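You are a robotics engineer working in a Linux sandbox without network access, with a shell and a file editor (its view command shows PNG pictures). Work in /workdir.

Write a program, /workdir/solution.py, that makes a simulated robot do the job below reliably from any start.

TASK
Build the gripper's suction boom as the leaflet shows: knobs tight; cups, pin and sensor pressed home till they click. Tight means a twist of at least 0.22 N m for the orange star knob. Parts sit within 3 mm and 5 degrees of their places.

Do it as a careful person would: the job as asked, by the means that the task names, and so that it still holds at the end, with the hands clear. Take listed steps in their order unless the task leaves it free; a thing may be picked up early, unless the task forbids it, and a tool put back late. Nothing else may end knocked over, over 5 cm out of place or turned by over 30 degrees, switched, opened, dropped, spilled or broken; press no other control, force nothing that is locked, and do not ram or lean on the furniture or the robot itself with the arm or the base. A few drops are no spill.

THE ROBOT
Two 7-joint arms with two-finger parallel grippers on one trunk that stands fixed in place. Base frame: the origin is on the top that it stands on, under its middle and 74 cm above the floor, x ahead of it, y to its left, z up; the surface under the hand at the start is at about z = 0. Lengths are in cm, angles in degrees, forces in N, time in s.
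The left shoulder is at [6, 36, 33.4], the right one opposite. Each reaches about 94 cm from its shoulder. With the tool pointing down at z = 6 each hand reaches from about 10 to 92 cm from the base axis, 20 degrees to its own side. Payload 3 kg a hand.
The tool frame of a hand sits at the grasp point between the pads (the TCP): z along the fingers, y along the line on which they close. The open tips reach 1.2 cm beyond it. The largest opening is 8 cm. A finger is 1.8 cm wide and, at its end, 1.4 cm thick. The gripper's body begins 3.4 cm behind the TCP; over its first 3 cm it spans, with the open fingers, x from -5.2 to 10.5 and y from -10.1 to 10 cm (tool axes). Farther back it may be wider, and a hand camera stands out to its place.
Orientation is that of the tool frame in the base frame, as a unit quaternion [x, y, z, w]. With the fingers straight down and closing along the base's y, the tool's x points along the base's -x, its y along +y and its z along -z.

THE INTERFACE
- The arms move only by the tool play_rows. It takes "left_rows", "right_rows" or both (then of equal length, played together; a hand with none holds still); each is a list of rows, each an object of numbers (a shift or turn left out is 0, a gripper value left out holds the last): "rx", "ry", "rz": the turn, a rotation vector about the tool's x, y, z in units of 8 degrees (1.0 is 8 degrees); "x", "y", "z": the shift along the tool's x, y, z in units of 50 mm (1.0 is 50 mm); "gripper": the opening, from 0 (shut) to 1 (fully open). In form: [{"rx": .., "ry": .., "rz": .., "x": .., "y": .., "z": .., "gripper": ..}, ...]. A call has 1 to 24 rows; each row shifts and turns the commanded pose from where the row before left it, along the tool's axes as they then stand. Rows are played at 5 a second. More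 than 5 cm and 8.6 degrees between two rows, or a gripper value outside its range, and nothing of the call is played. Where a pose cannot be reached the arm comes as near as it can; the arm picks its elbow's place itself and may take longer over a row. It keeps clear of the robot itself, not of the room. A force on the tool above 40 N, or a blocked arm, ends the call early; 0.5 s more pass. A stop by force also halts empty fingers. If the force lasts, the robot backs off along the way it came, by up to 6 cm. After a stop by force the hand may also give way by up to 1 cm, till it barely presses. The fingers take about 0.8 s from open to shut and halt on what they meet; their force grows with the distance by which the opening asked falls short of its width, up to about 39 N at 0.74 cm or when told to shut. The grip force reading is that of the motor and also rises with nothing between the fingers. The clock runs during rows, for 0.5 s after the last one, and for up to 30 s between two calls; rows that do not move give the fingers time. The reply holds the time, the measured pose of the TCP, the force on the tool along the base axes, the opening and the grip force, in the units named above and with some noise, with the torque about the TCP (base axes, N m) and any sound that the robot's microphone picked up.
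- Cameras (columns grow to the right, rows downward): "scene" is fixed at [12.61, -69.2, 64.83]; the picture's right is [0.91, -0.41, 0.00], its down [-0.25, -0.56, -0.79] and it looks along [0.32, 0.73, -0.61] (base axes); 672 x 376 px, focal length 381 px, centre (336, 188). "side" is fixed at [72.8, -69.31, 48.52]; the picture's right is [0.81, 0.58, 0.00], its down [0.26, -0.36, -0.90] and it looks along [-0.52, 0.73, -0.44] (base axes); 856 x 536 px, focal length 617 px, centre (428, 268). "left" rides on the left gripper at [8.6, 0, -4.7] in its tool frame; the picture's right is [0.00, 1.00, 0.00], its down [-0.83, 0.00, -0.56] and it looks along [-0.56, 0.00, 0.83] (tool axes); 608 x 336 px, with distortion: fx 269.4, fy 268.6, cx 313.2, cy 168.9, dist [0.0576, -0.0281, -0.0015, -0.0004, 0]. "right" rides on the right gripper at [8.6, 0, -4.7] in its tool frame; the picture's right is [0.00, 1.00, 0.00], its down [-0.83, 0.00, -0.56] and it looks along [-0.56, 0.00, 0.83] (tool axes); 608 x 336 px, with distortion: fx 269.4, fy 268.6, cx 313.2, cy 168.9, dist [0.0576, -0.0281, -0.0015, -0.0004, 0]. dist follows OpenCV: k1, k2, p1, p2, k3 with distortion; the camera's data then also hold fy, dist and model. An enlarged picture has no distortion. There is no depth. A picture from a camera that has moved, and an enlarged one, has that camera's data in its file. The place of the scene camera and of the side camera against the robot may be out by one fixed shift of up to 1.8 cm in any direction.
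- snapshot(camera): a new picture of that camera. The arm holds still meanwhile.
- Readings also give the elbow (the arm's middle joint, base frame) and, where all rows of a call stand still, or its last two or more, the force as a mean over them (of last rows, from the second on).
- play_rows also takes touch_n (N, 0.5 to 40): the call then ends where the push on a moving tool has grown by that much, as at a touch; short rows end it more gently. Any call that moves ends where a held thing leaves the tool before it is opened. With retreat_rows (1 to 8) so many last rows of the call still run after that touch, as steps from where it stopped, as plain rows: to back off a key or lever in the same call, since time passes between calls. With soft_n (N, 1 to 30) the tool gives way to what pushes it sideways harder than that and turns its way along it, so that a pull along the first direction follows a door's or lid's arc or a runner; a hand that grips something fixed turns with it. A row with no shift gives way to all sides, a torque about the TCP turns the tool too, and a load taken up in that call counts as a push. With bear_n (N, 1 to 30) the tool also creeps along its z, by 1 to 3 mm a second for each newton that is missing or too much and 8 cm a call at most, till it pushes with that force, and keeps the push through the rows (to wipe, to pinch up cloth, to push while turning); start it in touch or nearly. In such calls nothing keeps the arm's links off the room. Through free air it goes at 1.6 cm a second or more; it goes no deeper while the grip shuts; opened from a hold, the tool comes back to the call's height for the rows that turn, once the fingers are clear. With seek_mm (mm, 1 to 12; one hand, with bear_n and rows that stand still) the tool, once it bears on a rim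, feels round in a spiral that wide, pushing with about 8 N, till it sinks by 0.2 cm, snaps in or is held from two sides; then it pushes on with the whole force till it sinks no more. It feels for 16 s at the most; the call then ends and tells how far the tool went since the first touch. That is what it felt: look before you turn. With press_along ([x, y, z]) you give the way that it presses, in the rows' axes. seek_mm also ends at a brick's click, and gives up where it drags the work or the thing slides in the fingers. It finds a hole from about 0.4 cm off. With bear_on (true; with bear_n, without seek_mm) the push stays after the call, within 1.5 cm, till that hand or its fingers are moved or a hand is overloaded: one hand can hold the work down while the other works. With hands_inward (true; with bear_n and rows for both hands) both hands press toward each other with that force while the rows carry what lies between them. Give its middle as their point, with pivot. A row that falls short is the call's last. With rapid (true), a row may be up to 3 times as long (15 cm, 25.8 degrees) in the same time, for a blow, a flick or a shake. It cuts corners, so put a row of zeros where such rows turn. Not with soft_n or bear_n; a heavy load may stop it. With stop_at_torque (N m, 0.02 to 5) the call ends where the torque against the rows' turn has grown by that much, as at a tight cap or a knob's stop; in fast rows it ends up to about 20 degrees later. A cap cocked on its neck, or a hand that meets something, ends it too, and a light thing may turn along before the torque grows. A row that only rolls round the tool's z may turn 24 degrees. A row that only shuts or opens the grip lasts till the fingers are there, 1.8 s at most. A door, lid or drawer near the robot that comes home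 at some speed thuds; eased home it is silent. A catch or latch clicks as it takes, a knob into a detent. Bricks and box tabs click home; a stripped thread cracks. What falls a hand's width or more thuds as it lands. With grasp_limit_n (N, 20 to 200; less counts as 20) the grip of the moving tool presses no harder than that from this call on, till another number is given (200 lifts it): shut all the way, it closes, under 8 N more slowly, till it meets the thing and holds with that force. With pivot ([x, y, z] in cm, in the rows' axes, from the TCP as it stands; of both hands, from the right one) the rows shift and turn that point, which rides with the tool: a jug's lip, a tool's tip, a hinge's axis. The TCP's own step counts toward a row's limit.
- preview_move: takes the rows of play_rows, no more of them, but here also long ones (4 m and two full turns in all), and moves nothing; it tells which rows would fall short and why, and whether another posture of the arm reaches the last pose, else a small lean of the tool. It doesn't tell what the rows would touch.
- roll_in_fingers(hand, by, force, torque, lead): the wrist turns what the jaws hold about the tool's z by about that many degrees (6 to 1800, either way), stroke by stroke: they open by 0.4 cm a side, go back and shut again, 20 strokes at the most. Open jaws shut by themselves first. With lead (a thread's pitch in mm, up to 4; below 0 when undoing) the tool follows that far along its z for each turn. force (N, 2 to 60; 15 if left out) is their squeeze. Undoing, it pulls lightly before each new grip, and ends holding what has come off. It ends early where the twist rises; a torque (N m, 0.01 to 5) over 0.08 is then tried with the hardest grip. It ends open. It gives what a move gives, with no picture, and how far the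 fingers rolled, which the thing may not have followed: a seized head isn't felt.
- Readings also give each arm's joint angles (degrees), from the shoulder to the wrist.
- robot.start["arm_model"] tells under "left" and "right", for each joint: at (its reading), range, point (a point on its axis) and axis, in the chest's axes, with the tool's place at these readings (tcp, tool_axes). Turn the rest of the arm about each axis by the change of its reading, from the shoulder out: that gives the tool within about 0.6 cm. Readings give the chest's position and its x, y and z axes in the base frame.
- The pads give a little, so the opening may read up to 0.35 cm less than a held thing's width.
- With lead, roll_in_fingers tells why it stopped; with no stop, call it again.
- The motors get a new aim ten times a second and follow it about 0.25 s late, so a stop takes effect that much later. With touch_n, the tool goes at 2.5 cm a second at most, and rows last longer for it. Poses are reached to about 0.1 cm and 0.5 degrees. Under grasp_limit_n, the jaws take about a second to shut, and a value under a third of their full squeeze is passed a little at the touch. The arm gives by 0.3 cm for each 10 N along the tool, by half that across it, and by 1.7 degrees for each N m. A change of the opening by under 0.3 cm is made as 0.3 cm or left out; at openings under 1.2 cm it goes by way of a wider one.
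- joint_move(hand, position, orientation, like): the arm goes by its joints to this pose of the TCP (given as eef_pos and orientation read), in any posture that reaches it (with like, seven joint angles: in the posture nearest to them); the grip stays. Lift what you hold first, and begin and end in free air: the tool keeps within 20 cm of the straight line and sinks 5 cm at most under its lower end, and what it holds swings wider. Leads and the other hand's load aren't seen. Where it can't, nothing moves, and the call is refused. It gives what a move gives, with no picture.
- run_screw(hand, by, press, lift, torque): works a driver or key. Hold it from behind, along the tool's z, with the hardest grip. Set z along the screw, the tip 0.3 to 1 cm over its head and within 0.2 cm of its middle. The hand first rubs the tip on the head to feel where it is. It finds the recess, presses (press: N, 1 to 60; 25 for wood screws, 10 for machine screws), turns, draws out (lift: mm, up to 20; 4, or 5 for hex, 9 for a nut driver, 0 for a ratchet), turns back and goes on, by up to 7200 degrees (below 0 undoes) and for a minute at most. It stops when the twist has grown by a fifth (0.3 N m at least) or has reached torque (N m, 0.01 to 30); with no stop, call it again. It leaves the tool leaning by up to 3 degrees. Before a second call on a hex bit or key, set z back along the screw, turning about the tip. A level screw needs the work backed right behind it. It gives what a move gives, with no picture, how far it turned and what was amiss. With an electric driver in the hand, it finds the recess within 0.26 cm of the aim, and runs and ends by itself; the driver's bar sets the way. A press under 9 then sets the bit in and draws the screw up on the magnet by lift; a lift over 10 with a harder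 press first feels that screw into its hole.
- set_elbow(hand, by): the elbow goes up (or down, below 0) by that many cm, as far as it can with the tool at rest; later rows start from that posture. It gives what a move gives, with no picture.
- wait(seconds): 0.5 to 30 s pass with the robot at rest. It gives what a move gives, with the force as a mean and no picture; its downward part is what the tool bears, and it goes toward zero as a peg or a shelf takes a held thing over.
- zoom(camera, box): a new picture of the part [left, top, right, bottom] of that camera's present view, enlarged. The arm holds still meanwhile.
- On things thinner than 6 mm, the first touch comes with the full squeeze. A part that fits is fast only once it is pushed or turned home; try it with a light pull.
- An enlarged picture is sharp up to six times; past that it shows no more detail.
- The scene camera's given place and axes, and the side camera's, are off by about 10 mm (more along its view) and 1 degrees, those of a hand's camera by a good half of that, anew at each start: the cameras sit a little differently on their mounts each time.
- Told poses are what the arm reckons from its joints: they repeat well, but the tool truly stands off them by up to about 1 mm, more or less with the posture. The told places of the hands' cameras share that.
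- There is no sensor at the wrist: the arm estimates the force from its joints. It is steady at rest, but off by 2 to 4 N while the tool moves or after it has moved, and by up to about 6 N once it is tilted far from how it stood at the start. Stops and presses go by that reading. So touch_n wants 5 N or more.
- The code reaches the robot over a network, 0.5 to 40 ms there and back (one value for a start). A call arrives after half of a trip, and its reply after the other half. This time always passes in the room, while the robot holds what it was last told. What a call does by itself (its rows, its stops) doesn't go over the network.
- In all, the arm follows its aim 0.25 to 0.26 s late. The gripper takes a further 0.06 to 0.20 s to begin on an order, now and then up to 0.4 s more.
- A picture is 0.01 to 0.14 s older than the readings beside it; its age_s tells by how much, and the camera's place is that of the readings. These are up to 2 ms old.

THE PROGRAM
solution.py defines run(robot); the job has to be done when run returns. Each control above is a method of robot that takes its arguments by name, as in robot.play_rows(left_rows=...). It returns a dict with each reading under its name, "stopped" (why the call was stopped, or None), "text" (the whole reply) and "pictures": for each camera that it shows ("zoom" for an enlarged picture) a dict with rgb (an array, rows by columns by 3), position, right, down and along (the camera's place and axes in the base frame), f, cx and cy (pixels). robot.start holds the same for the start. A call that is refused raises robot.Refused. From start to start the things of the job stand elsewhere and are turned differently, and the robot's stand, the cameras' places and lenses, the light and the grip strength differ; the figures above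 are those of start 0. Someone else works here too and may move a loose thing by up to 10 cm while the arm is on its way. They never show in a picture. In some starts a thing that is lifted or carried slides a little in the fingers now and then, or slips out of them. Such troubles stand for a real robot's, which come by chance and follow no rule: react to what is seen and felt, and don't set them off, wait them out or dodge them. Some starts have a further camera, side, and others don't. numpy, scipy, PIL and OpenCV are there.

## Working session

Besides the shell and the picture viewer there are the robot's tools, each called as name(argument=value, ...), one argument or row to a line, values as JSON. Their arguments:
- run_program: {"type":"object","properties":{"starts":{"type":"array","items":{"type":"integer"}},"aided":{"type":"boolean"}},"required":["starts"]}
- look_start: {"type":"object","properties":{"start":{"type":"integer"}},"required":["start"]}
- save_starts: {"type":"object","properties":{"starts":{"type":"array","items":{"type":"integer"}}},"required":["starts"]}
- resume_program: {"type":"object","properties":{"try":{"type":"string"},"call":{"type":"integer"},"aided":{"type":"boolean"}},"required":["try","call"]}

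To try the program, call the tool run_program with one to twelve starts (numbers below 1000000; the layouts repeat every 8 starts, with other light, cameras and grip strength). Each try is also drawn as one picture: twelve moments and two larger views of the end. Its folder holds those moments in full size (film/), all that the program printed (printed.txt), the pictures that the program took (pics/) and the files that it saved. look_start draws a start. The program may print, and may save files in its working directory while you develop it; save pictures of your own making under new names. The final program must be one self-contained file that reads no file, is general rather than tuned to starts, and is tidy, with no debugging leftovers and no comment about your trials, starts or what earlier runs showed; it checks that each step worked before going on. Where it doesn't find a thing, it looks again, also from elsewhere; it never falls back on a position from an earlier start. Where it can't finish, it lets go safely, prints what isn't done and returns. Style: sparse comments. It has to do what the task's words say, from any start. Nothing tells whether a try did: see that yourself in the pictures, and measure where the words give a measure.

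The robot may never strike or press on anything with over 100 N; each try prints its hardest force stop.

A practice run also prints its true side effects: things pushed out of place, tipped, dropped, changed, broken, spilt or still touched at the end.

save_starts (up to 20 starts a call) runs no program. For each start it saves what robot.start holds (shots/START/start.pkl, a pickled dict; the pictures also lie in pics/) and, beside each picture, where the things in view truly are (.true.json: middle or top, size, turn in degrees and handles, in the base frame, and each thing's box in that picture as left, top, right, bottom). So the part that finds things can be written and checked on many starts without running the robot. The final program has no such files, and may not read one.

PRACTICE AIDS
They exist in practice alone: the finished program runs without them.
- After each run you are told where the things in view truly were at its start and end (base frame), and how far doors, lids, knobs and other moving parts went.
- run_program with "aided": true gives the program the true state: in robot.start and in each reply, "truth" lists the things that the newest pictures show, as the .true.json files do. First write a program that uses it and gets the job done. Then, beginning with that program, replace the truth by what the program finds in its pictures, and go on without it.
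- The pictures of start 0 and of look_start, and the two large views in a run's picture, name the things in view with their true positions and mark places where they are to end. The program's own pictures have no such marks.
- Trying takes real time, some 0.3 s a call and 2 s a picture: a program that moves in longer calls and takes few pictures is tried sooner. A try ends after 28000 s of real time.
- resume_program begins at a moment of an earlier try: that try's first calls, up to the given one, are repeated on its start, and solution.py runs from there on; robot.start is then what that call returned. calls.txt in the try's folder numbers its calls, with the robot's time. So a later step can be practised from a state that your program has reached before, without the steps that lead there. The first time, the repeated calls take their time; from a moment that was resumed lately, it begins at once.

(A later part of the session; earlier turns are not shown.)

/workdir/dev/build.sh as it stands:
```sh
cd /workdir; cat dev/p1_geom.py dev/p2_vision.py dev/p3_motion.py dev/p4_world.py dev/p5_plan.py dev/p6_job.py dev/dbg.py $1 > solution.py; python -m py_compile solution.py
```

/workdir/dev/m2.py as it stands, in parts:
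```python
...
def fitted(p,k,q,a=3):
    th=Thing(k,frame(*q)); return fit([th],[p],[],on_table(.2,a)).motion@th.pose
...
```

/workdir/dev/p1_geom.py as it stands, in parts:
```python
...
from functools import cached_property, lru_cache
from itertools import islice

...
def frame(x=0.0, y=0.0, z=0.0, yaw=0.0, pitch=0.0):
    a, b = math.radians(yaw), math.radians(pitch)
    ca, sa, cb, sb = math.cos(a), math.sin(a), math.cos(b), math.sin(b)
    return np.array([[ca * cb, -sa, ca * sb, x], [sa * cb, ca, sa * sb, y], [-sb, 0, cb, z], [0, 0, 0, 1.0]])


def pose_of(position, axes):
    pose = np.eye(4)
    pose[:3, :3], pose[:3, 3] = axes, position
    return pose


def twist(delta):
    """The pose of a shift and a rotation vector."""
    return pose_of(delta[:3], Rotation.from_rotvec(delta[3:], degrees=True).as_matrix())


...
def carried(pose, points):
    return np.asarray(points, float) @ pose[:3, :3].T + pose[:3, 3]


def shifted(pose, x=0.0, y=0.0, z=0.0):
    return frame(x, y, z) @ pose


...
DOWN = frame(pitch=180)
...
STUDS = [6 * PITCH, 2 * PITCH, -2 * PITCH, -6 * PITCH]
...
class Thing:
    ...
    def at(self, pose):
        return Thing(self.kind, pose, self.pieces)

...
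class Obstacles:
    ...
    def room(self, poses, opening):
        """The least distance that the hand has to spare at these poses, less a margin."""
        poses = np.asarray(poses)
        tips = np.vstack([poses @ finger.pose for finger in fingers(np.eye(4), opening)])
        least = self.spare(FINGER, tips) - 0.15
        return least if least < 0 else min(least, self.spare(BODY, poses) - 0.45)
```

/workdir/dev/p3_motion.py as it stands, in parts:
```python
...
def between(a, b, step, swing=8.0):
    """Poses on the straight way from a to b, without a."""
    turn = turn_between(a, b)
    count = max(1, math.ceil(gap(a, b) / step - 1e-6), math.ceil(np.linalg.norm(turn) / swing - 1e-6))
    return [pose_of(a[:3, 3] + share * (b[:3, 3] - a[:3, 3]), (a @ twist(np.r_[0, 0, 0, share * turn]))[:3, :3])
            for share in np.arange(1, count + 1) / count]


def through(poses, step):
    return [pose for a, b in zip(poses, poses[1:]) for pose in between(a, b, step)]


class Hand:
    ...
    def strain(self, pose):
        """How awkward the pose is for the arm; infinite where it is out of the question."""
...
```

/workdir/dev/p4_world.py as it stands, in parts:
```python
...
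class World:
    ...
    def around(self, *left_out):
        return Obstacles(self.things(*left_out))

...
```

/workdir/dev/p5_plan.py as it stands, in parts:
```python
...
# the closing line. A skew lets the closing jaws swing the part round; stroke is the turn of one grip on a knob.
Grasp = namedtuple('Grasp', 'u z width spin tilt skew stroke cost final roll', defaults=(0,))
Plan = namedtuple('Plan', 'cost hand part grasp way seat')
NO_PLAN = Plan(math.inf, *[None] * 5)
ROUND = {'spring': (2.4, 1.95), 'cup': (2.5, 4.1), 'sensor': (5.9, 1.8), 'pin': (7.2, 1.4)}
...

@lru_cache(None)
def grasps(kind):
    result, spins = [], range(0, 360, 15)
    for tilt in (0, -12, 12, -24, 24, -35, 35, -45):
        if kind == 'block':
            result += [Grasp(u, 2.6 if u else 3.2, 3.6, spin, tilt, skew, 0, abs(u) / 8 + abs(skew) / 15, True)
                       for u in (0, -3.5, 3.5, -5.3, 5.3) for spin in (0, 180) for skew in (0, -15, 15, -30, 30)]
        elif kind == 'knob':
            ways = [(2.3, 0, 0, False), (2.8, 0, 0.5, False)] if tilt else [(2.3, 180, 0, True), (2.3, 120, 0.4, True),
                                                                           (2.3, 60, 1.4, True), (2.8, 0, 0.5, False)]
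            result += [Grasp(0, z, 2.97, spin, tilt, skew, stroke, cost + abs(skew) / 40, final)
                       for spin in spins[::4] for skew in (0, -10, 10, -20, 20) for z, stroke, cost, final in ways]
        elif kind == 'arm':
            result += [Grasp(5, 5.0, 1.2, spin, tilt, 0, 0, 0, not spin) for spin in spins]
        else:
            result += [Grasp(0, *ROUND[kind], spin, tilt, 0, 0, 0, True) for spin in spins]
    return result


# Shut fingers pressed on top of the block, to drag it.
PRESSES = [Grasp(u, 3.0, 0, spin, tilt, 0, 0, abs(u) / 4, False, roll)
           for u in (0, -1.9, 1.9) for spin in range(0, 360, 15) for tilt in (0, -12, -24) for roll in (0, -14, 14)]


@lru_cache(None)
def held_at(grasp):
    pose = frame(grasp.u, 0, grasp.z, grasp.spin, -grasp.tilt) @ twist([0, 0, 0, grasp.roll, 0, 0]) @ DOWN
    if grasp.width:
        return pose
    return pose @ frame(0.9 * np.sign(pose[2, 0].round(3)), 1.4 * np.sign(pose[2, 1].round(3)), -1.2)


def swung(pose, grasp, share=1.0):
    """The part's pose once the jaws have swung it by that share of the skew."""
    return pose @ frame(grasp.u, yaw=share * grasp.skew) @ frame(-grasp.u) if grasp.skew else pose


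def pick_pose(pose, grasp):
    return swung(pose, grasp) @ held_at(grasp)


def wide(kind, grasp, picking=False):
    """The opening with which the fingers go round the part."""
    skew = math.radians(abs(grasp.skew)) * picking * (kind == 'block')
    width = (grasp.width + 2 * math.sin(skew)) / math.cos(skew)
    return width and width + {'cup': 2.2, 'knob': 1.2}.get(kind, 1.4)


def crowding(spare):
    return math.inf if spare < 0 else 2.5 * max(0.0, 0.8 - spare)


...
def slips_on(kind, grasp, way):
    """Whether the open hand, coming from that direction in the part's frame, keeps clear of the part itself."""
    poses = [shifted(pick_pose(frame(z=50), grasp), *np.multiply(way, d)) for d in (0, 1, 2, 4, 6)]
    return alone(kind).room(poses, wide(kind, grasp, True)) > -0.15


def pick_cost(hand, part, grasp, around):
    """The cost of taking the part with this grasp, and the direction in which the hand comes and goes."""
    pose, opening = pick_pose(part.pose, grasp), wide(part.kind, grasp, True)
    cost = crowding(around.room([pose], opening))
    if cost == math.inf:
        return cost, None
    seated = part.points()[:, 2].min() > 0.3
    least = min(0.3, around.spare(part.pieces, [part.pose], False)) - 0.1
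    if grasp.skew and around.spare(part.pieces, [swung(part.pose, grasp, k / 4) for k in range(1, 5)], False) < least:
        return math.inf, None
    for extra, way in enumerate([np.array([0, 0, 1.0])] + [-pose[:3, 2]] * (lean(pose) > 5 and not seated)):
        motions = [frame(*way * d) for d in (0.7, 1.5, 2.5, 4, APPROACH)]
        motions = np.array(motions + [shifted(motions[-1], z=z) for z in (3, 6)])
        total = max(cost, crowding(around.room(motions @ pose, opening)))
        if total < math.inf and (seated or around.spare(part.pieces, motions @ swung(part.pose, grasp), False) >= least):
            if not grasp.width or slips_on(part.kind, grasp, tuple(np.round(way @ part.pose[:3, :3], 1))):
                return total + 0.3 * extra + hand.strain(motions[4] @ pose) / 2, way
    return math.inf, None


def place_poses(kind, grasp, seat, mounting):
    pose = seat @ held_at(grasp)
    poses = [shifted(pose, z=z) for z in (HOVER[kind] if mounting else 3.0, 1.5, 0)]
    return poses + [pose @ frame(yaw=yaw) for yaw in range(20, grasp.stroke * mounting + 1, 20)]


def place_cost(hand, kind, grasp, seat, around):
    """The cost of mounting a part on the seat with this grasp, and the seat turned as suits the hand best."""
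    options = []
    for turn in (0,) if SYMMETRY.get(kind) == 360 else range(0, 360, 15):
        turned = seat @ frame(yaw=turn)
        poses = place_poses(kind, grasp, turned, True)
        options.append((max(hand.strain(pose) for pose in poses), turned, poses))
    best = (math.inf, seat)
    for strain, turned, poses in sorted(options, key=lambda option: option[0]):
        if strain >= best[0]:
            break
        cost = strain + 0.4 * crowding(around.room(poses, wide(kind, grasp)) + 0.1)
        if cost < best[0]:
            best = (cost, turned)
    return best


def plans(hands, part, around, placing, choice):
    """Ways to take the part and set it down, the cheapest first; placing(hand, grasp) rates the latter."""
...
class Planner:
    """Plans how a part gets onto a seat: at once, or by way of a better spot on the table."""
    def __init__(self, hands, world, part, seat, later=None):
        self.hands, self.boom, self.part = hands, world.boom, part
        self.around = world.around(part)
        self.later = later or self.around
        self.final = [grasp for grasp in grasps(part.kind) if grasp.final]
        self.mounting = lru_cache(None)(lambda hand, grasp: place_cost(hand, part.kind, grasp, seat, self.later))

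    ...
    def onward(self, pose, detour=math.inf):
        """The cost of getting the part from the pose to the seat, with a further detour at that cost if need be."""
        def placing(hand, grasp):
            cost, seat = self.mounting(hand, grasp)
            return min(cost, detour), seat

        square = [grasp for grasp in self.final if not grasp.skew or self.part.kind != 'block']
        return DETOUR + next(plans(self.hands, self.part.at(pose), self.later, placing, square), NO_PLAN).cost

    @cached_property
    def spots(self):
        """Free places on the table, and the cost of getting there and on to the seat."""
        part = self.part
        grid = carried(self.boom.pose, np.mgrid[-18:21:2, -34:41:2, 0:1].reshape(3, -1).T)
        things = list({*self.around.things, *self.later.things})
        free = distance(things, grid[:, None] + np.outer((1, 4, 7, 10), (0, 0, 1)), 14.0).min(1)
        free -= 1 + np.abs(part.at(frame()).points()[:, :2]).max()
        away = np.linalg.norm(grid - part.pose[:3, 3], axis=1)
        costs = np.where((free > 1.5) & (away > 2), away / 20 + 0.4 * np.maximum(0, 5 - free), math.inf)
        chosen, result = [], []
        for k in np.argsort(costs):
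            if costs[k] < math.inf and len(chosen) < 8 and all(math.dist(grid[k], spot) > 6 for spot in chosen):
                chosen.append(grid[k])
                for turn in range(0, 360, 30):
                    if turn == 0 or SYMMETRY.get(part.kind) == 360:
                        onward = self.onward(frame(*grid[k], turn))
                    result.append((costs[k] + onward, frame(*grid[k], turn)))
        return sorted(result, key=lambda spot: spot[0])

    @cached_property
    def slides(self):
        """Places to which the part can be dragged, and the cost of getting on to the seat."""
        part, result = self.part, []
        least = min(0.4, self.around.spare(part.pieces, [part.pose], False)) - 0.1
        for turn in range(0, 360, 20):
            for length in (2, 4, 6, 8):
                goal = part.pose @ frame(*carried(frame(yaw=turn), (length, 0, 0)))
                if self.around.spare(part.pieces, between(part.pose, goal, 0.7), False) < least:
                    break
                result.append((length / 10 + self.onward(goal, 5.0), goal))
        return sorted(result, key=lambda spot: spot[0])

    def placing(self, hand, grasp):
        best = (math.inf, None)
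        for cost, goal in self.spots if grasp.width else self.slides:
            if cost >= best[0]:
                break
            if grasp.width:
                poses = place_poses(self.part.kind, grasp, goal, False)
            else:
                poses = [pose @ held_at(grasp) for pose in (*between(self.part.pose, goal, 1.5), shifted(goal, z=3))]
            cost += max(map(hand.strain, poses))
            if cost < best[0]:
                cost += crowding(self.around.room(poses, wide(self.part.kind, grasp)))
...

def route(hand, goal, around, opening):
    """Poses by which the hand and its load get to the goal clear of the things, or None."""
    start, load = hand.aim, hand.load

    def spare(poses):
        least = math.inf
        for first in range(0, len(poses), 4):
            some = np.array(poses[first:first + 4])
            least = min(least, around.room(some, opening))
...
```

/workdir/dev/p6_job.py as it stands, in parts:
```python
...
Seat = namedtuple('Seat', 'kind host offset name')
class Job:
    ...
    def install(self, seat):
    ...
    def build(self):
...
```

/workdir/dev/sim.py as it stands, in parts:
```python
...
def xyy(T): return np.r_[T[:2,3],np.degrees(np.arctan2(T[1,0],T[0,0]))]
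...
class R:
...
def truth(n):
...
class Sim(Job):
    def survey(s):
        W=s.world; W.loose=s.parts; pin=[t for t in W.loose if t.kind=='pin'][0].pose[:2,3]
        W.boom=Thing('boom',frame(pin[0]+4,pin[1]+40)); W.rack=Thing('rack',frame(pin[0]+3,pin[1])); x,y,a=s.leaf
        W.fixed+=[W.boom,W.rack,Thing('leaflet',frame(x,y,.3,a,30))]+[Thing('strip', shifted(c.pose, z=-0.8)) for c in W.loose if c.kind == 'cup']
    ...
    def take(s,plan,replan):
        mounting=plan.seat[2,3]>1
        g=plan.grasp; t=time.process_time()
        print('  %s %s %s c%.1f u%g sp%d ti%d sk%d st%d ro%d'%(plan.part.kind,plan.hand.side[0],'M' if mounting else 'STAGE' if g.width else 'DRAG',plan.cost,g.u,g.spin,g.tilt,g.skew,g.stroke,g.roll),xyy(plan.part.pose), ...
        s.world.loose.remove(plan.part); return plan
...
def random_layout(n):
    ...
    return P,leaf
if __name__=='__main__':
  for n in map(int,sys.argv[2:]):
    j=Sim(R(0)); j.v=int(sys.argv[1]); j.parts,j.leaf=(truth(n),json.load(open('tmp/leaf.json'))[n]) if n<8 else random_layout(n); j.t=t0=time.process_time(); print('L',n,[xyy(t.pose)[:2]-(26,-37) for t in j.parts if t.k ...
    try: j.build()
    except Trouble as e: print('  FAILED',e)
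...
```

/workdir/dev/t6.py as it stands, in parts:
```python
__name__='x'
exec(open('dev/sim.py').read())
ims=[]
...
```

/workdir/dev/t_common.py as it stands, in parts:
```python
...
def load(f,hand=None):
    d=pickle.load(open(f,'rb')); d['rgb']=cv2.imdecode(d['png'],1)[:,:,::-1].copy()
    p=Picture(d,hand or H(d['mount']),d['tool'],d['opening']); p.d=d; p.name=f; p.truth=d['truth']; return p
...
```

```bash
cd /workdir; cp -r dev dev_ctx3; python - <<'E'
import re
p=open('dev/p5_plan.py').read()
p=p.replace("""Grasp = namedtuple('Grasp', 'u z width spin tilt skew stroke cost final roll', defaults=(0,))""","""Grasp = namedtuple('Grasp', 'u z width spin tilt skew stroke cost use')""")
old=p[p.index("@lru_cache(None)\ndef grasps"):p.index("def swung(")]
new='''@lru_cache(None)
def grasps(kind):
    """The grips on a part: those fit to mount it, those that only carry it, and fingertips that drag it."""
    result, spins = [], range(0, 360, 15)
    for tilt in (0, -12, 12, -24, 24, -35, 35, -45):
        if kind == 'block':
            result += [Grasp(u, 2.6 if u else 3.2, 3.6, spin, tilt, skew, 0, abs(u) / 8 + abs(skew) / 15, 'mount')
                       for u in (0, -3.5, 3.5, -5.3, 5.3) for spin in (0, 180) for skew in (0, -15, 15, -30, 30)]
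            result += [Grasp(0, 3.0, 2.5, side + spin, tilt, 0, 0, 1 + abs(spin) / 60, 'drag')
                       for side in (90, 270) for spin in range(-30, 31, 10) if abs(tilt) < 30]
        elif kind == 'knob':
            ways = [(2.3, 180, 0, 'mount'), (2.3, 120, 0.4, 'mount'), (2.3, 60, 1.4, 'mount')]
            ways = [(2.8, 0, 0.5, 'carry'), *([(2.3, 0, 0, 'carry')] if tilt else ways)]
            result += [Grasp(0, z, 2.97, spin, tilt, skew, stroke, cost + abs(skew) / 40, use)
                       for spin in spins[::4] for skew in (0, -10, 10, -20, 20) for z, stroke, cost, use in ways]
        elif kind == 'arm':
            result += [Grasp(5, 5.0, 1.2, spin, tilt, 0, 0, 0, 'carry' if spin else 'mount') for spin in spins]
        else:
            result += [Grasp(0, *ROUND[kind], spin, tilt, 0, 0, 0, 'mount') for spin in spins]
    return result


@lru_cache(None)
def held_at(grasp):
    pose = frame(grasp.u, 0, grasp.z, grasp.spin, -grasp.tilt) @ DOWN
    return pose @ frame(0.9 * np.sign(pose[2, 0].round(3)), 0, -1.2) if grasp.use == 'drag' else pose


'''
p=p.replace(old,new)
p=p.replace("""    return width and width + {'cup': 2.2, 'knob': 1.2}.get(kind, 1.4)""","""    return width if grasp.use == 'drag' else width + {'cup': 2.2, 'knob': 1.2}.get(kind, 1.4)""")
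p=p.replace("if not grasp.width or slips_on(","if grasp.use == 'drag' or slips_on(")
p=p.replace("if grasp.final]","if grasp.use == 'mount']")
old=p[p.index("    @cached_property\n    def slides"):p.index("def route(")]
new='''    @cached_property
    def slides(self):
        """Poses to which the part can be dragged, and the cost of getting there and on to the seat."""
        part, result = self.part, []
        least = min(0.4, self.around.spare(part.pieces, [part.pose], False)) - 0.1
        shifts = [(0, 0), *((length, heading) for length in (1.5, 3, 5, 7) for heading in range(0, 360, 30))]
        moves = sorted((length / 8 + abs(turn) / 60, length, heading, turn)
                       for length, heading in shifts for turn in range(-60, 61, 15))
        for cost, length, heading, turn in moves[1:]:
            goal = part.pose @ frame(*carried(frame(yaw=heading), (length, 0, 0)), turn)
            if self.around.spare(part.pieces, slide(part.pose, goal, 0.7), False) >= least:
                result.append((cost + self.onward(goal, 5.0), goal))
                if sum(total < cost + 4 for total, _ in result) > 15:
                    break
        return sorted(result, key=lambda spot: spot[0])

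    def placing(self, hand, grasp):
        best = (math.inf, None)
        for cost, goal in self.slides if grasp.use == 'drag' else self.spots:
            if cost >= best[0]:
                break
            if grasp.use == 'drag':
                poses = [pose @ held_at(grasp) for pose in (*slide(self.part.pose, goal, 1.5), shifted(goal, z=3))]
            else:
                poses = place_poses(self.part.kind, grasp, goal, False)
            cost += max(map(hand.strain, poses))
            if cost < best[0]:
                cost += crowding(self.around.room(poses, wide(self.part.kind, grasp)))
            if cost < best[0]:
                best = (cost, goal)
        return best

    def indirect(self, hands):
        return plans(hands, self.part, self.around, lru_cache(None)(self.placing), grasps(self.part.kind))


'''
p=p.replace(old,new)
p=p.replace('''def place_cost(''','''def slide(start, goal, step):
    """Poses by which a part is dragged: first along, then round."""
    return through([start, pose_of(goal[:3, 3], start[:3, :3]), goal], step, 8 * step)


def place_cost(''')
open('dev/p5_plan.py','w').write(p)
m=open('dev/p3_motion.py').read()
m=m.replace("""def through(poses, step):
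    return [pose for a, b in zip(poses, poses[1:]) for pose in between(a, b, step)]""","""def through(poses, step, swing=8.0):
    return [pose for a, b in zip(poses, poses[1:]) for pose in between(a, b, step, swing)]""")
open('dev/p3_motion.py','w').write(m)
s=open('dev/sim.py').read()
s=s.replace("sk%d st%d ro%d'","sk%d st%d'").replace("'STAGE' if g.width else 'DRAG'","'STAGE' if g.use!='drag' else 'DRAG'").replace(",g.stroke,g.roll)",",g.stroke)")
s=s.replace("""    try: j.build()""","""    try: j.build() if j.v>=0 else blockonly(j)""").replace("if __name__","""def blockonly(j):
    j.survey(); W=j.world; b=W.boom
    for t,v,y in zip([t for t in W.loose if t.kind=='arm'],(STUDS[0],*STUDS[2:]),(0,180,0)): W.loose.remove(t); t.pose=b.pose@frame(0,v,5.2,y); W.fitted.append(t)
    j.install(Seat('block',b,frame(0,STUDS[1],5.2),'block'))
if __name__""")
open('dev/sim.py','w').write(s)
E
export OMP_NUM_THREADS=1 OPENBLAS_NUM_THREADS=1
(timeout 500 python -u dev/sim.py -1 0 1 2 3 12 19 > tmp/a.txt 2>&1 &) ; timeout 500 python -u dev/sim.py -1 4 5 6 7 8 > tmp/b.txt 2>&1; sleep 5; cat tmp/a.txt tmp/b.txt
```

```text
L 0 [0. 0.] [ 26.  -28.3  -1. ]
  FAILED block could not be mounted
  total 73s
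L 1 [-5. 15.] [ 24.  -10.5 -24. ]
L 4 [0. 5.] [ 26.1 -22.2 -21. ]
  block l DRAG c6.1 u0 sp270 ti-12 sk0 st0 [ 26.1 -22.2 -21. ] [ 27.2 -19.4 -21. ] 14s
  block r M c2.9 u-5.3 sp180 ti-45 sk0 st0 [ 27.2 -19.4 -21. ]  0s
  total 15s
L 5 [  0. -10.] [ 28.1 -38.5  -6. ]
  block r DRAG c19.3 u0 sp300 ti-12 sk0 st0 [ 28.1 -38.5  -6. ] [ 32.7 -36.5  -6. ] 6s
  block r STAGE c8.4 u5.3 sp0 ti0 sk0 st0 [ 32.7 -36.5  -6. ] [  46.   33. -150.] 8s
  block l M c1.0 u0 sp180 ti0 sk0 st0 [  46.   33. -150.]  0s
  total 14s
L 6 [  0. -10.] [ 32.3 -33.4   2. ]
  block r DRAG c19.1 u0 sp270 ti-24 sk0 st0 [ 32.3 -33.4   2. ] [ 32.4 -36.4   2. ] 4s
  block r STAGE c9.1 u3.5 sp0 ti-12 sk0 st0 [ 32.4 -36.4   2. ] [  32.   31. -150.] 9s
  block l M c2.0 u3.5 sp180 ti-24 sk0 st0 [  32.   31. -150.]  0s
  total 13s
L 7 [0. 0.] [ 28.5 -27.2  22. ]
  block l DRAG c13.2 u0 sp270 ti-12 sk0 st0 [ 28.5 -27.2  22. ] [ 33.5 -27.9   7. ] 7s
  block r STAGE c7.1 u5.3 sp0 ti0 sk0 st0 [ 33.5 -27.9   7. ] [16.  9. 90.] 10s
  block l M c1.6 u3.5 sp180 ti-24 sk0 st0 [16.  9. 90.]  0s
  total 17s
L 8 [-5.  0.] [ 25.8 -26.7  -3.1]
  block l STAGE c10.3 u5.3 sp0 ti-12 sk0 st0 [ 25.8 -26.7  -3.1] [27. 43.  0.] 9s
  block l M c2.4 u5.3 sp0 ti-45 sk0 st0 [27. 43.  0.]  0s
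  total 9s
```

```bash
cd /workdir; cat tmp/a.txt; cat > dev/t7.py <<'E'
import sys
sys.argv,args=['x','0'],sys.argv[1:]
exec(open('dev/sim.py').read().split("if __name__")[0])
n=int(args[0])
j=Sim(R(0)); j.v=0; j.parts,j.leaf=(truth(n),json.load(open('tmp/leaf.json'))[n]) if n<8 else random_layout(n)
j.survey(); W=j.world; b=W.boom
for t,v,y in zip([t for t in W.loose if t.kind=='arm'],(STUDS[0],*STUDS[2:]),(0,180,0)): W.loose.remove(t); t.pose=b.pose@frame(0,v,5.2,y); W.fitted.append(t)
B=[t for t in W.loose if t.kind=='block'][0]
P=Planner(j.hands,W,B,b.pose@frame(0,STUDS[1],5.2))
t=time.time(); S=P.slides; print(len(S),time.time()-t)
for c,g in S[:10]: print(round(c,1),xyy(g))
for yaw in (30,45,60,75,-30,-45,-60,-75):
    g=frame(B.pose[0,3]+float(args[1]),b.pose[1,3]-31.7,0,yaw); pl=next(plans(j.hands,B.at(g),P.later,lambda h,gr:(0,np.eye(4)),[q for q in P.final if not q.skew]),NO_PLAN)
    print(yaw,round(P.around.spare(B.pieces,[g],False),2),round(P.onward(g,5.),1),round(pl.cost,1),pl.hand and pl.hand.side,pl.grasp)
for h in j.hands:
    for g in grasps('block'):
        if g.use=='drag' and g.spin in(60,90,120):
            p=pick_pose(B.pose,g); print(h.side[0],g.spin,g.tilt,'%.1f %.1f %.1f'%(h.strain(p),P.around.room([p],2.5),pick_cost(h,B,g,P.around)[0]),end=' | ')
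    print()
E
export OMP_NUM_THREADS=1 OPENBLAS_NUM_THREADS=1; timeout 300 python dev/t7.py 0 1 > tmp/c.txt & timeout 300 python dev/t7.py 5 0; wait; cat tmp/c.txt
```

```text
L 0 [0. 0.] [ 26.  -28.3  -1. ]
  FAILED block could not be mounted
  total 73s
L 1 [-5. 15.] [ 24.  -10.5 -24. ]
  block l DRAG c5.4 u0 sp290 ti-12 sk0 st0 [ 24.  -10.5 -24. ] [ 28.6 -12.5 -39. ] 7s
  block r M c1.7 u0 sp180 ti0 sk0 st0 [ 28.6 -12.5 -39. ]  0s
  total 7s
L 2 [0. 0.] [ 28.7 -28.5   5. ]
186 9.25599455833435
7.4 [ 31.1 -38.8 -51. ]
7.9 [ 33.1 -39.   -6. ]
7.9 [ 32.7 -36.5  -6. ]
8.1 [ 33.1 -39.    9. ]
8.3 [ 28.1 -38.5 -66. ]
8.6 [ 30.5 -40.3  -6. ]
8.6 [ 31.1 -38.8  -6. ]
8.6 [ 30.8 -37.3  -6. ]
9.2 [ 31.1 -38.8   9. ]
10.1 [ 33.1 -39.   24. ]
30 2.01 inf inf None None
45 0.94 8.3 6.3 right Grasp(u=0, z=3.2, width=3.6, spin=0, tilt=-12, skew=0, stroke=0, cost=0.0, use='mount')
60 0.32 inf inf None None
75 0.24 inf inf None None
-30 1.52 inf inf None None
-45 0.89 inf inf None None
-60 0.33 8.5 6.5 right Grasp(u=0, z=3.2, width=3.6, spin=0, tilt=-12, skew=0, stroke=0, cost=0.0, use='mount')
-75 0.21 8.7 7.4 left Grasp(u=3.5, z=2.6, width=3.6, spin=180, tilt=-24, skew=0, stroke=0, cost=0.4375, use='mount')
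l 60 0 inf -0.0 inf | l 90 0 4.9 -2.0 inf | l 120 0 3.1 -0.8 inf | l 60 -12 inf 0.1 inf | l 90 -12 4.5 -0.8 inf | l 120 -12 2.6 0.2 inf | l 60 12 inf -0.0 inf | l 90 12 inf -1.9 inf | l 120 12 inf -2.3 inf | l 60 -24 inf -0.7 inf | l 90 -24 4.1 -1.4 inf | l 120 -24 2.1 -0.5 inf | l 60 24 inf -0.5 inf | l 90 24 inf -1.5 inf | l 120 24 inf -2.2 inf | 
r 60 0 inf -0.0 inf | r 90 0 inf -2.0 inf | r 120 0 inf -0.8 inf | r 60 -12 3.3 0.1 3.9 | r 90 -12 4.0 -0.8 inf | r 120 -12 inf 0.2 inf | r 60 12 inf -0.0 inf | r 90 12 3.9 -1.9 inf | r 120 12 3.4 -2.3 inf | r 60 -24 1.4 -0.7 inf | r 90 -24 2.7 -1.4 inf | r 120 -24 3.8 -0.5 inf | r 60 24 3.7 -0.5 inf | r 90 24 2.6 -1.5 inf | r 120 24 1.5 -2.2 inf | 
227 12.22134256362915
4.6 [ 23.6 -23.9  -1. ]
5.1 [ 20.  -24.7  -1. ]
5.7 [ 33.  -28.4  59. ]
5.8 [ 29.  -28.4  59. ]
6.2 [ 31.  -28.4  44. ]
6.2 [ 29.  -28.4 -61. ]
6.7 [ 31.  -28.4 -61. ]
6.9 [ 20.  -24.7 -61. ]
7.3 [ 33.  -28.4 -61. ]
7.9 [ 33.  -28.4  -1. ]
30 2.42 inf inf None None
45 0.96 inf inf None None
60 0.32 inf inf None None
75 0.21 5.3 3.9 left Grasp(u=5.3, z=2.6, width=3.6, spin=180, tilt=-24, skew=0, stroke=0, cost=0.6625, use='mount')
-30 1.52 inf inf None None
-45 0.88 inf inf None None
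-60 0.31 inf inf None None
-75 0.21 inf inf None None
l 60 0 inf 0.6 inf | l 90 0 3.1 -2.3 inf | l 120 0 1.2 -0.8 inf | l 60 -12 inf 0.1 inf | l 90 -12 2.9 -0.8 inf | l 120 -12 1.0 0.0 inf | l 60 12 inf -0.9 inf | l 90 12 3.6 -2.4 inf | l 120 12 1.7 -2.1 inf | l 60 -24 inf -0.9 inf | l 90 -24 2.9 -1.4 inf | l 120 -24 1.0 -0.8 inf | l 60 24 inf -2.9 inf | l 90 24 4.3 -1.5 inf | l 120 24 2.4 -2.3 inf | 
r 60 0 inf 0.6 inf | r 90 0 inf -2.3 inf | r 120 0 inf -0.8 inf | r 60 -12 3.3 0.1 3.8 | r 90 -12 3.9 -0.8 inf | r 120 -12 inf 0.0 inf | r 60 12 inf -0.9 inf | r 90 12 inf -2.4 inf | r 120 12 inf -2.1 inf | r 60 -24 1.0 -0.9 inf | r 90 -24 2.1 -1.4 inf | r 120 -24 3.3 -0.8 inf | r 60 24 inf -2.9 inf | r 90 24 3.7 -1.5 inf | r 120 24 2.7 -2.3 inf | 
```

```bash
cd /workdir; python - <<'E'
p=open('dev/p5_plan.py').read()
p=p.replace("""'u z width spin tilt skew stroke cost use')""","""'u z width spin tilt skew stroke cost use roll', defaults=(0,))""")
p=p.replace("""            result += [Grasp(0, 3.0, 2.5, side + spin, tilt, 0, 0, 1 + abs(spin) / 60, 'drag')
                       for side in (90, 270) for spin in range(-30, 31, 10) if abs(tilt) < 30]
""","""            tips = [(2.5, side + spin, 0) for side in (90, 270) for spin in range(-30, 31, 15)]
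            tips += [(0, spin, roll) for spin in spins for roll in (0, -14, 14)]
            result += [Grasp(u, 3.0, width, spin, tilt, 0, 0, 1 + abs(u) / 4, 'drag', roll)
                       for u in (0, -1.9, 1.9) for width, spin, roll in tips if -30 < tilt <= 0]
""")
p=p.replace("""    pose = frame(grasp.u, 0, grasp.z, grasp.spin, -grasp.tilt) @ DOWN
    return pose @ frame(0.9 * np.sign(pose[2, 0].round(3)), 0, -1.2) if grasp.use == 'drag' else pose
""","""    pose = frame(grasp.u, 0, grasp.z, grasp.spin, -grasp.tilt) @ twist([0, 0, 0, grasp.roll, 0, 0]) @ DOWN
    low_x, low_y = np.sign(pose[2, :2].round(3))
    return pose @ frame(0.9 * low_x, 1.4 * low_y, -1.2) if grasp.use == 'drag' else pose
""")
old=p[p.index("        shifts = [(0, 0)"):p.index("            if cost >= best[0]:\n                break\n            if grasp.use")]
new='''        for length, heading in [(0, 0), *product((1.5, 3, 5, 7), range(0, 360, 30))]:
            for turn in (0, -20, 20, -40, 40, -60, 60):
                goal = part.pose @ frame(*carried(frame(yaw=heading), (length, 0, 0)), turn)
                if (length or turn) and self.around.spare(part.pieces, slide(part.pose, goal, 0.7), False) >= least:
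                    result.append((length / 8 + abs(turn) / 60 + self.onward(goal, 5.0), goal, turn))
        return sorted(result, key=lambda spot: spot[0])

    def placing(self, hand, grasp):
        best = (math.inf, None)
        goals = [spot[:2] for spot in self.slides if grasp.width or not spot[2]] if grasp.use == 'drag' else self.spots
        for cost, goal in goals:
'''
p=p.replace(old,new)
open('dev/p5_plan.py','w').write(p)
g=open('dev/p1_geom.py').read().replace("from itertools import islice","from itertools import islice, product"); open('dev/p1_geom.py','w').write(g)
s=open('dev/sim.py').read()
s=s.replace("sk%d st%d'","sk%d st%d ro%d w%g'").replace(",g.stroke)",",g.stroke,g.roll,g.width)")
s=s.replace("""    for t,v,y in zip([t for t in W.loose if t.kind=='arm']""","""    for t,v,y in zip([t for t in W.loose if t.kind=='arm' and j.v==-1]""")
open('dev/sim.py','w').write(s)
E
export OMP_NUM_THREADS=1 OPENBLAS_NUM_THREADS=1
timeout 550 python -u dev/sim.py -1 0 2 5 6 7 1 > tmp/a.txt 2>&1 & timeout 550 python -u dev/sim.py -2 0 2 5 6 7 1 > tmp/b.txt 2>&1; wait; cat tmp/a.txt tmp/b.txt
```

```text
L 0 [0. 0.] [ 26.  -28.3  -1. ]
  block l DRAG c10.1 u1.9 sp240 ti-12 sk0 st0 ro0 w2.5 [ 26.  -28.3  -1. ] [ 29.  -28.4  59. ] 8s
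  block l M c3.4 u3.5 sp180 ti-24 sk0 st0 ro0 w3.6 [ 29.  -28.4  59. ]  0s
  total 8s
L 2 [0. 0.] [ 28.7 -28.5   5. ]
  block l DRAG c9.2 u1.9 sp240 ti-12 sk0 st0 ro0 w2.5 [ 28.7 -28.5   5. ] [ 30.1 -29.1  45. ] 7s
  block l M c2.5 u0 sp180 ti0 sk0 st0 ro0 w3.6 [ 30.1 -29.1  45. ]  0s
  total 8s
L 5 [  0. -10.] [ 28.1 -38.5  -6. ]
  block r DRAG c14.0 u-1.9 sp300 ti-24 sk0 st0 ro-14 w0 [ 28.1 -38.5  -6. ] [ 32.7 -36.5  -6. ] 5s
  block r STAGE c8.4 u5.3 sp0 ti0 sk0 st0 ro0 w3.6 [ 32.7 -36.5  -6. ] [  46.   33. -150.] 8s
  block l M c1.0 u0 sp180 ti0 sk0 st0 ro0 w3.6 [  46.   33. -150.]  0s
  total 13s
L 6 [  0. -10.] [ 32.3 -33.4   2. ]
  block r DRAG c11.5 u1.9 sp300 ti-24 sk0 st0 ro0 w2.5 [ 32.3 -33.4   2. ] [ 32.4 -36.4   2. ] 3s
  block r STAGE c9.1 u3.5 sp0 ti-12 sk0 st0 ro0 w3.6 [ 32.4 -36.4   2. ] [  32.   31. -150.] 7s
  block l M c2.0 u3.5 sp180 ti-24 sk0 st0 ro0 w3.6 [  32.   31. -150.]  0s
  total 11s
L 7 [0. 0.] [ 28.5 -27.2  22. ]
  block l DRAG c8.9 u1.9 sp240 ti-12 sk0 st0 ro0 w2.5 [ 28.5 -27.2  22. ] [ 29.1 -28.6  62. ] 6s
  block l M c3.3 u3.5 sp180 ti-24 sk0 st0 ro0 w3.6 [ 29.1 -28.6  62. ]  0s
  total 6s
L 1 [-5. 15.] [ 24.  -10.5 -24. ]
  block l DRAG c6.4 u0 sp300 ti-12 sk0 st0 ro0 w2.5 [ 24.  -10.5 -24. ] [ 30.4 -13.3 -44. ] 7s
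  block r M c2.6 u0 sp180 ti0 sk0 st0 ro0 w3.6 [ 30.4 -13.3 -44. ]  0s
  total 7s
L 0 [0. 0.] [ 26.  -28.3  -1. ]
  block l DRAG c8.1 u1.9 sp240 ti-12 sk0 st0 ro0 w2.5 [ 26.  -28.3  -1. ] [ 31.  -28.4  -1. ] 8s
  block r M c2.0 u5.3 sp0 ti0 sk0 st0 ro0 w3.6 [ 31.  -28.4  -1. ]  0s
  total 8s
L 2 [0. 0.] [ 28.7 -28.5   5. ]
  block l DRAG c7.3 u1.9 sp240 ti-12 sk0 st0 ro0 w2.5 [ 28.7 -28.5   5. ] [ 31.7 -28.2   5. ] 7s
  block r M c2.0 u5.3 sp0 ti0 sk0 st0 ro0 w3.6 [ 31.7 -28.2   5. ]  0s
  total 7s
L 5 [  0. -10.] [ 28.1 -38.5  -6. ]
  block r DRAG c9.2 u-1.9 sp300 ti-24 sk0 st0 ro-14 w0 [ 28.1 -38.5  -6. ] [ 32.7 -36.5  -6. ] 5s
  block r M c1.5 u5.3 sp0 ti0 sk0 st0 ro0 w3.6 [ 32.7 -36.5  -6. ]  0s
  total 5s
L 6 [  0. -10.] [ 32.3 -33.4   2. ]
  block r M c3.1 u5.3 sp0 ti0 sk15 st0 ro0 w3.6 [ 32.3 -33.4   2. ]  0s
  total 0s
L 7 [0. 0.] [ 28.5 -27.2  22. ]
  block l DRAG c7.0 u1.9 sp255 ti-12 sk0 st0 ro0 w2.5 [ 28.5 -27.2  22. ] [ 31.5 -27.6   2. ] 5s
  block r M c1.4 u5.3 sp0 ti0 sk0 st0 ro0 w3.6 [ 31.5 -27.6   2. ]  0s
  total 6s
L 1 [-5. 15.] [ 24.  -10.5 -24. ]
  block l DRAG c4.3 u0 sp285 ti-12 sk0 st0 ro0 w2.5 [ 24.  -10.5 -24. ] [ 26.7 -11.7  -4. ] 9s
  block r M c1.1 u5.3 sp180 ti0 sk0 st0 ro0 w3.6 [ 26.7 -11.7  -4. ]  0s
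  total 9s
```

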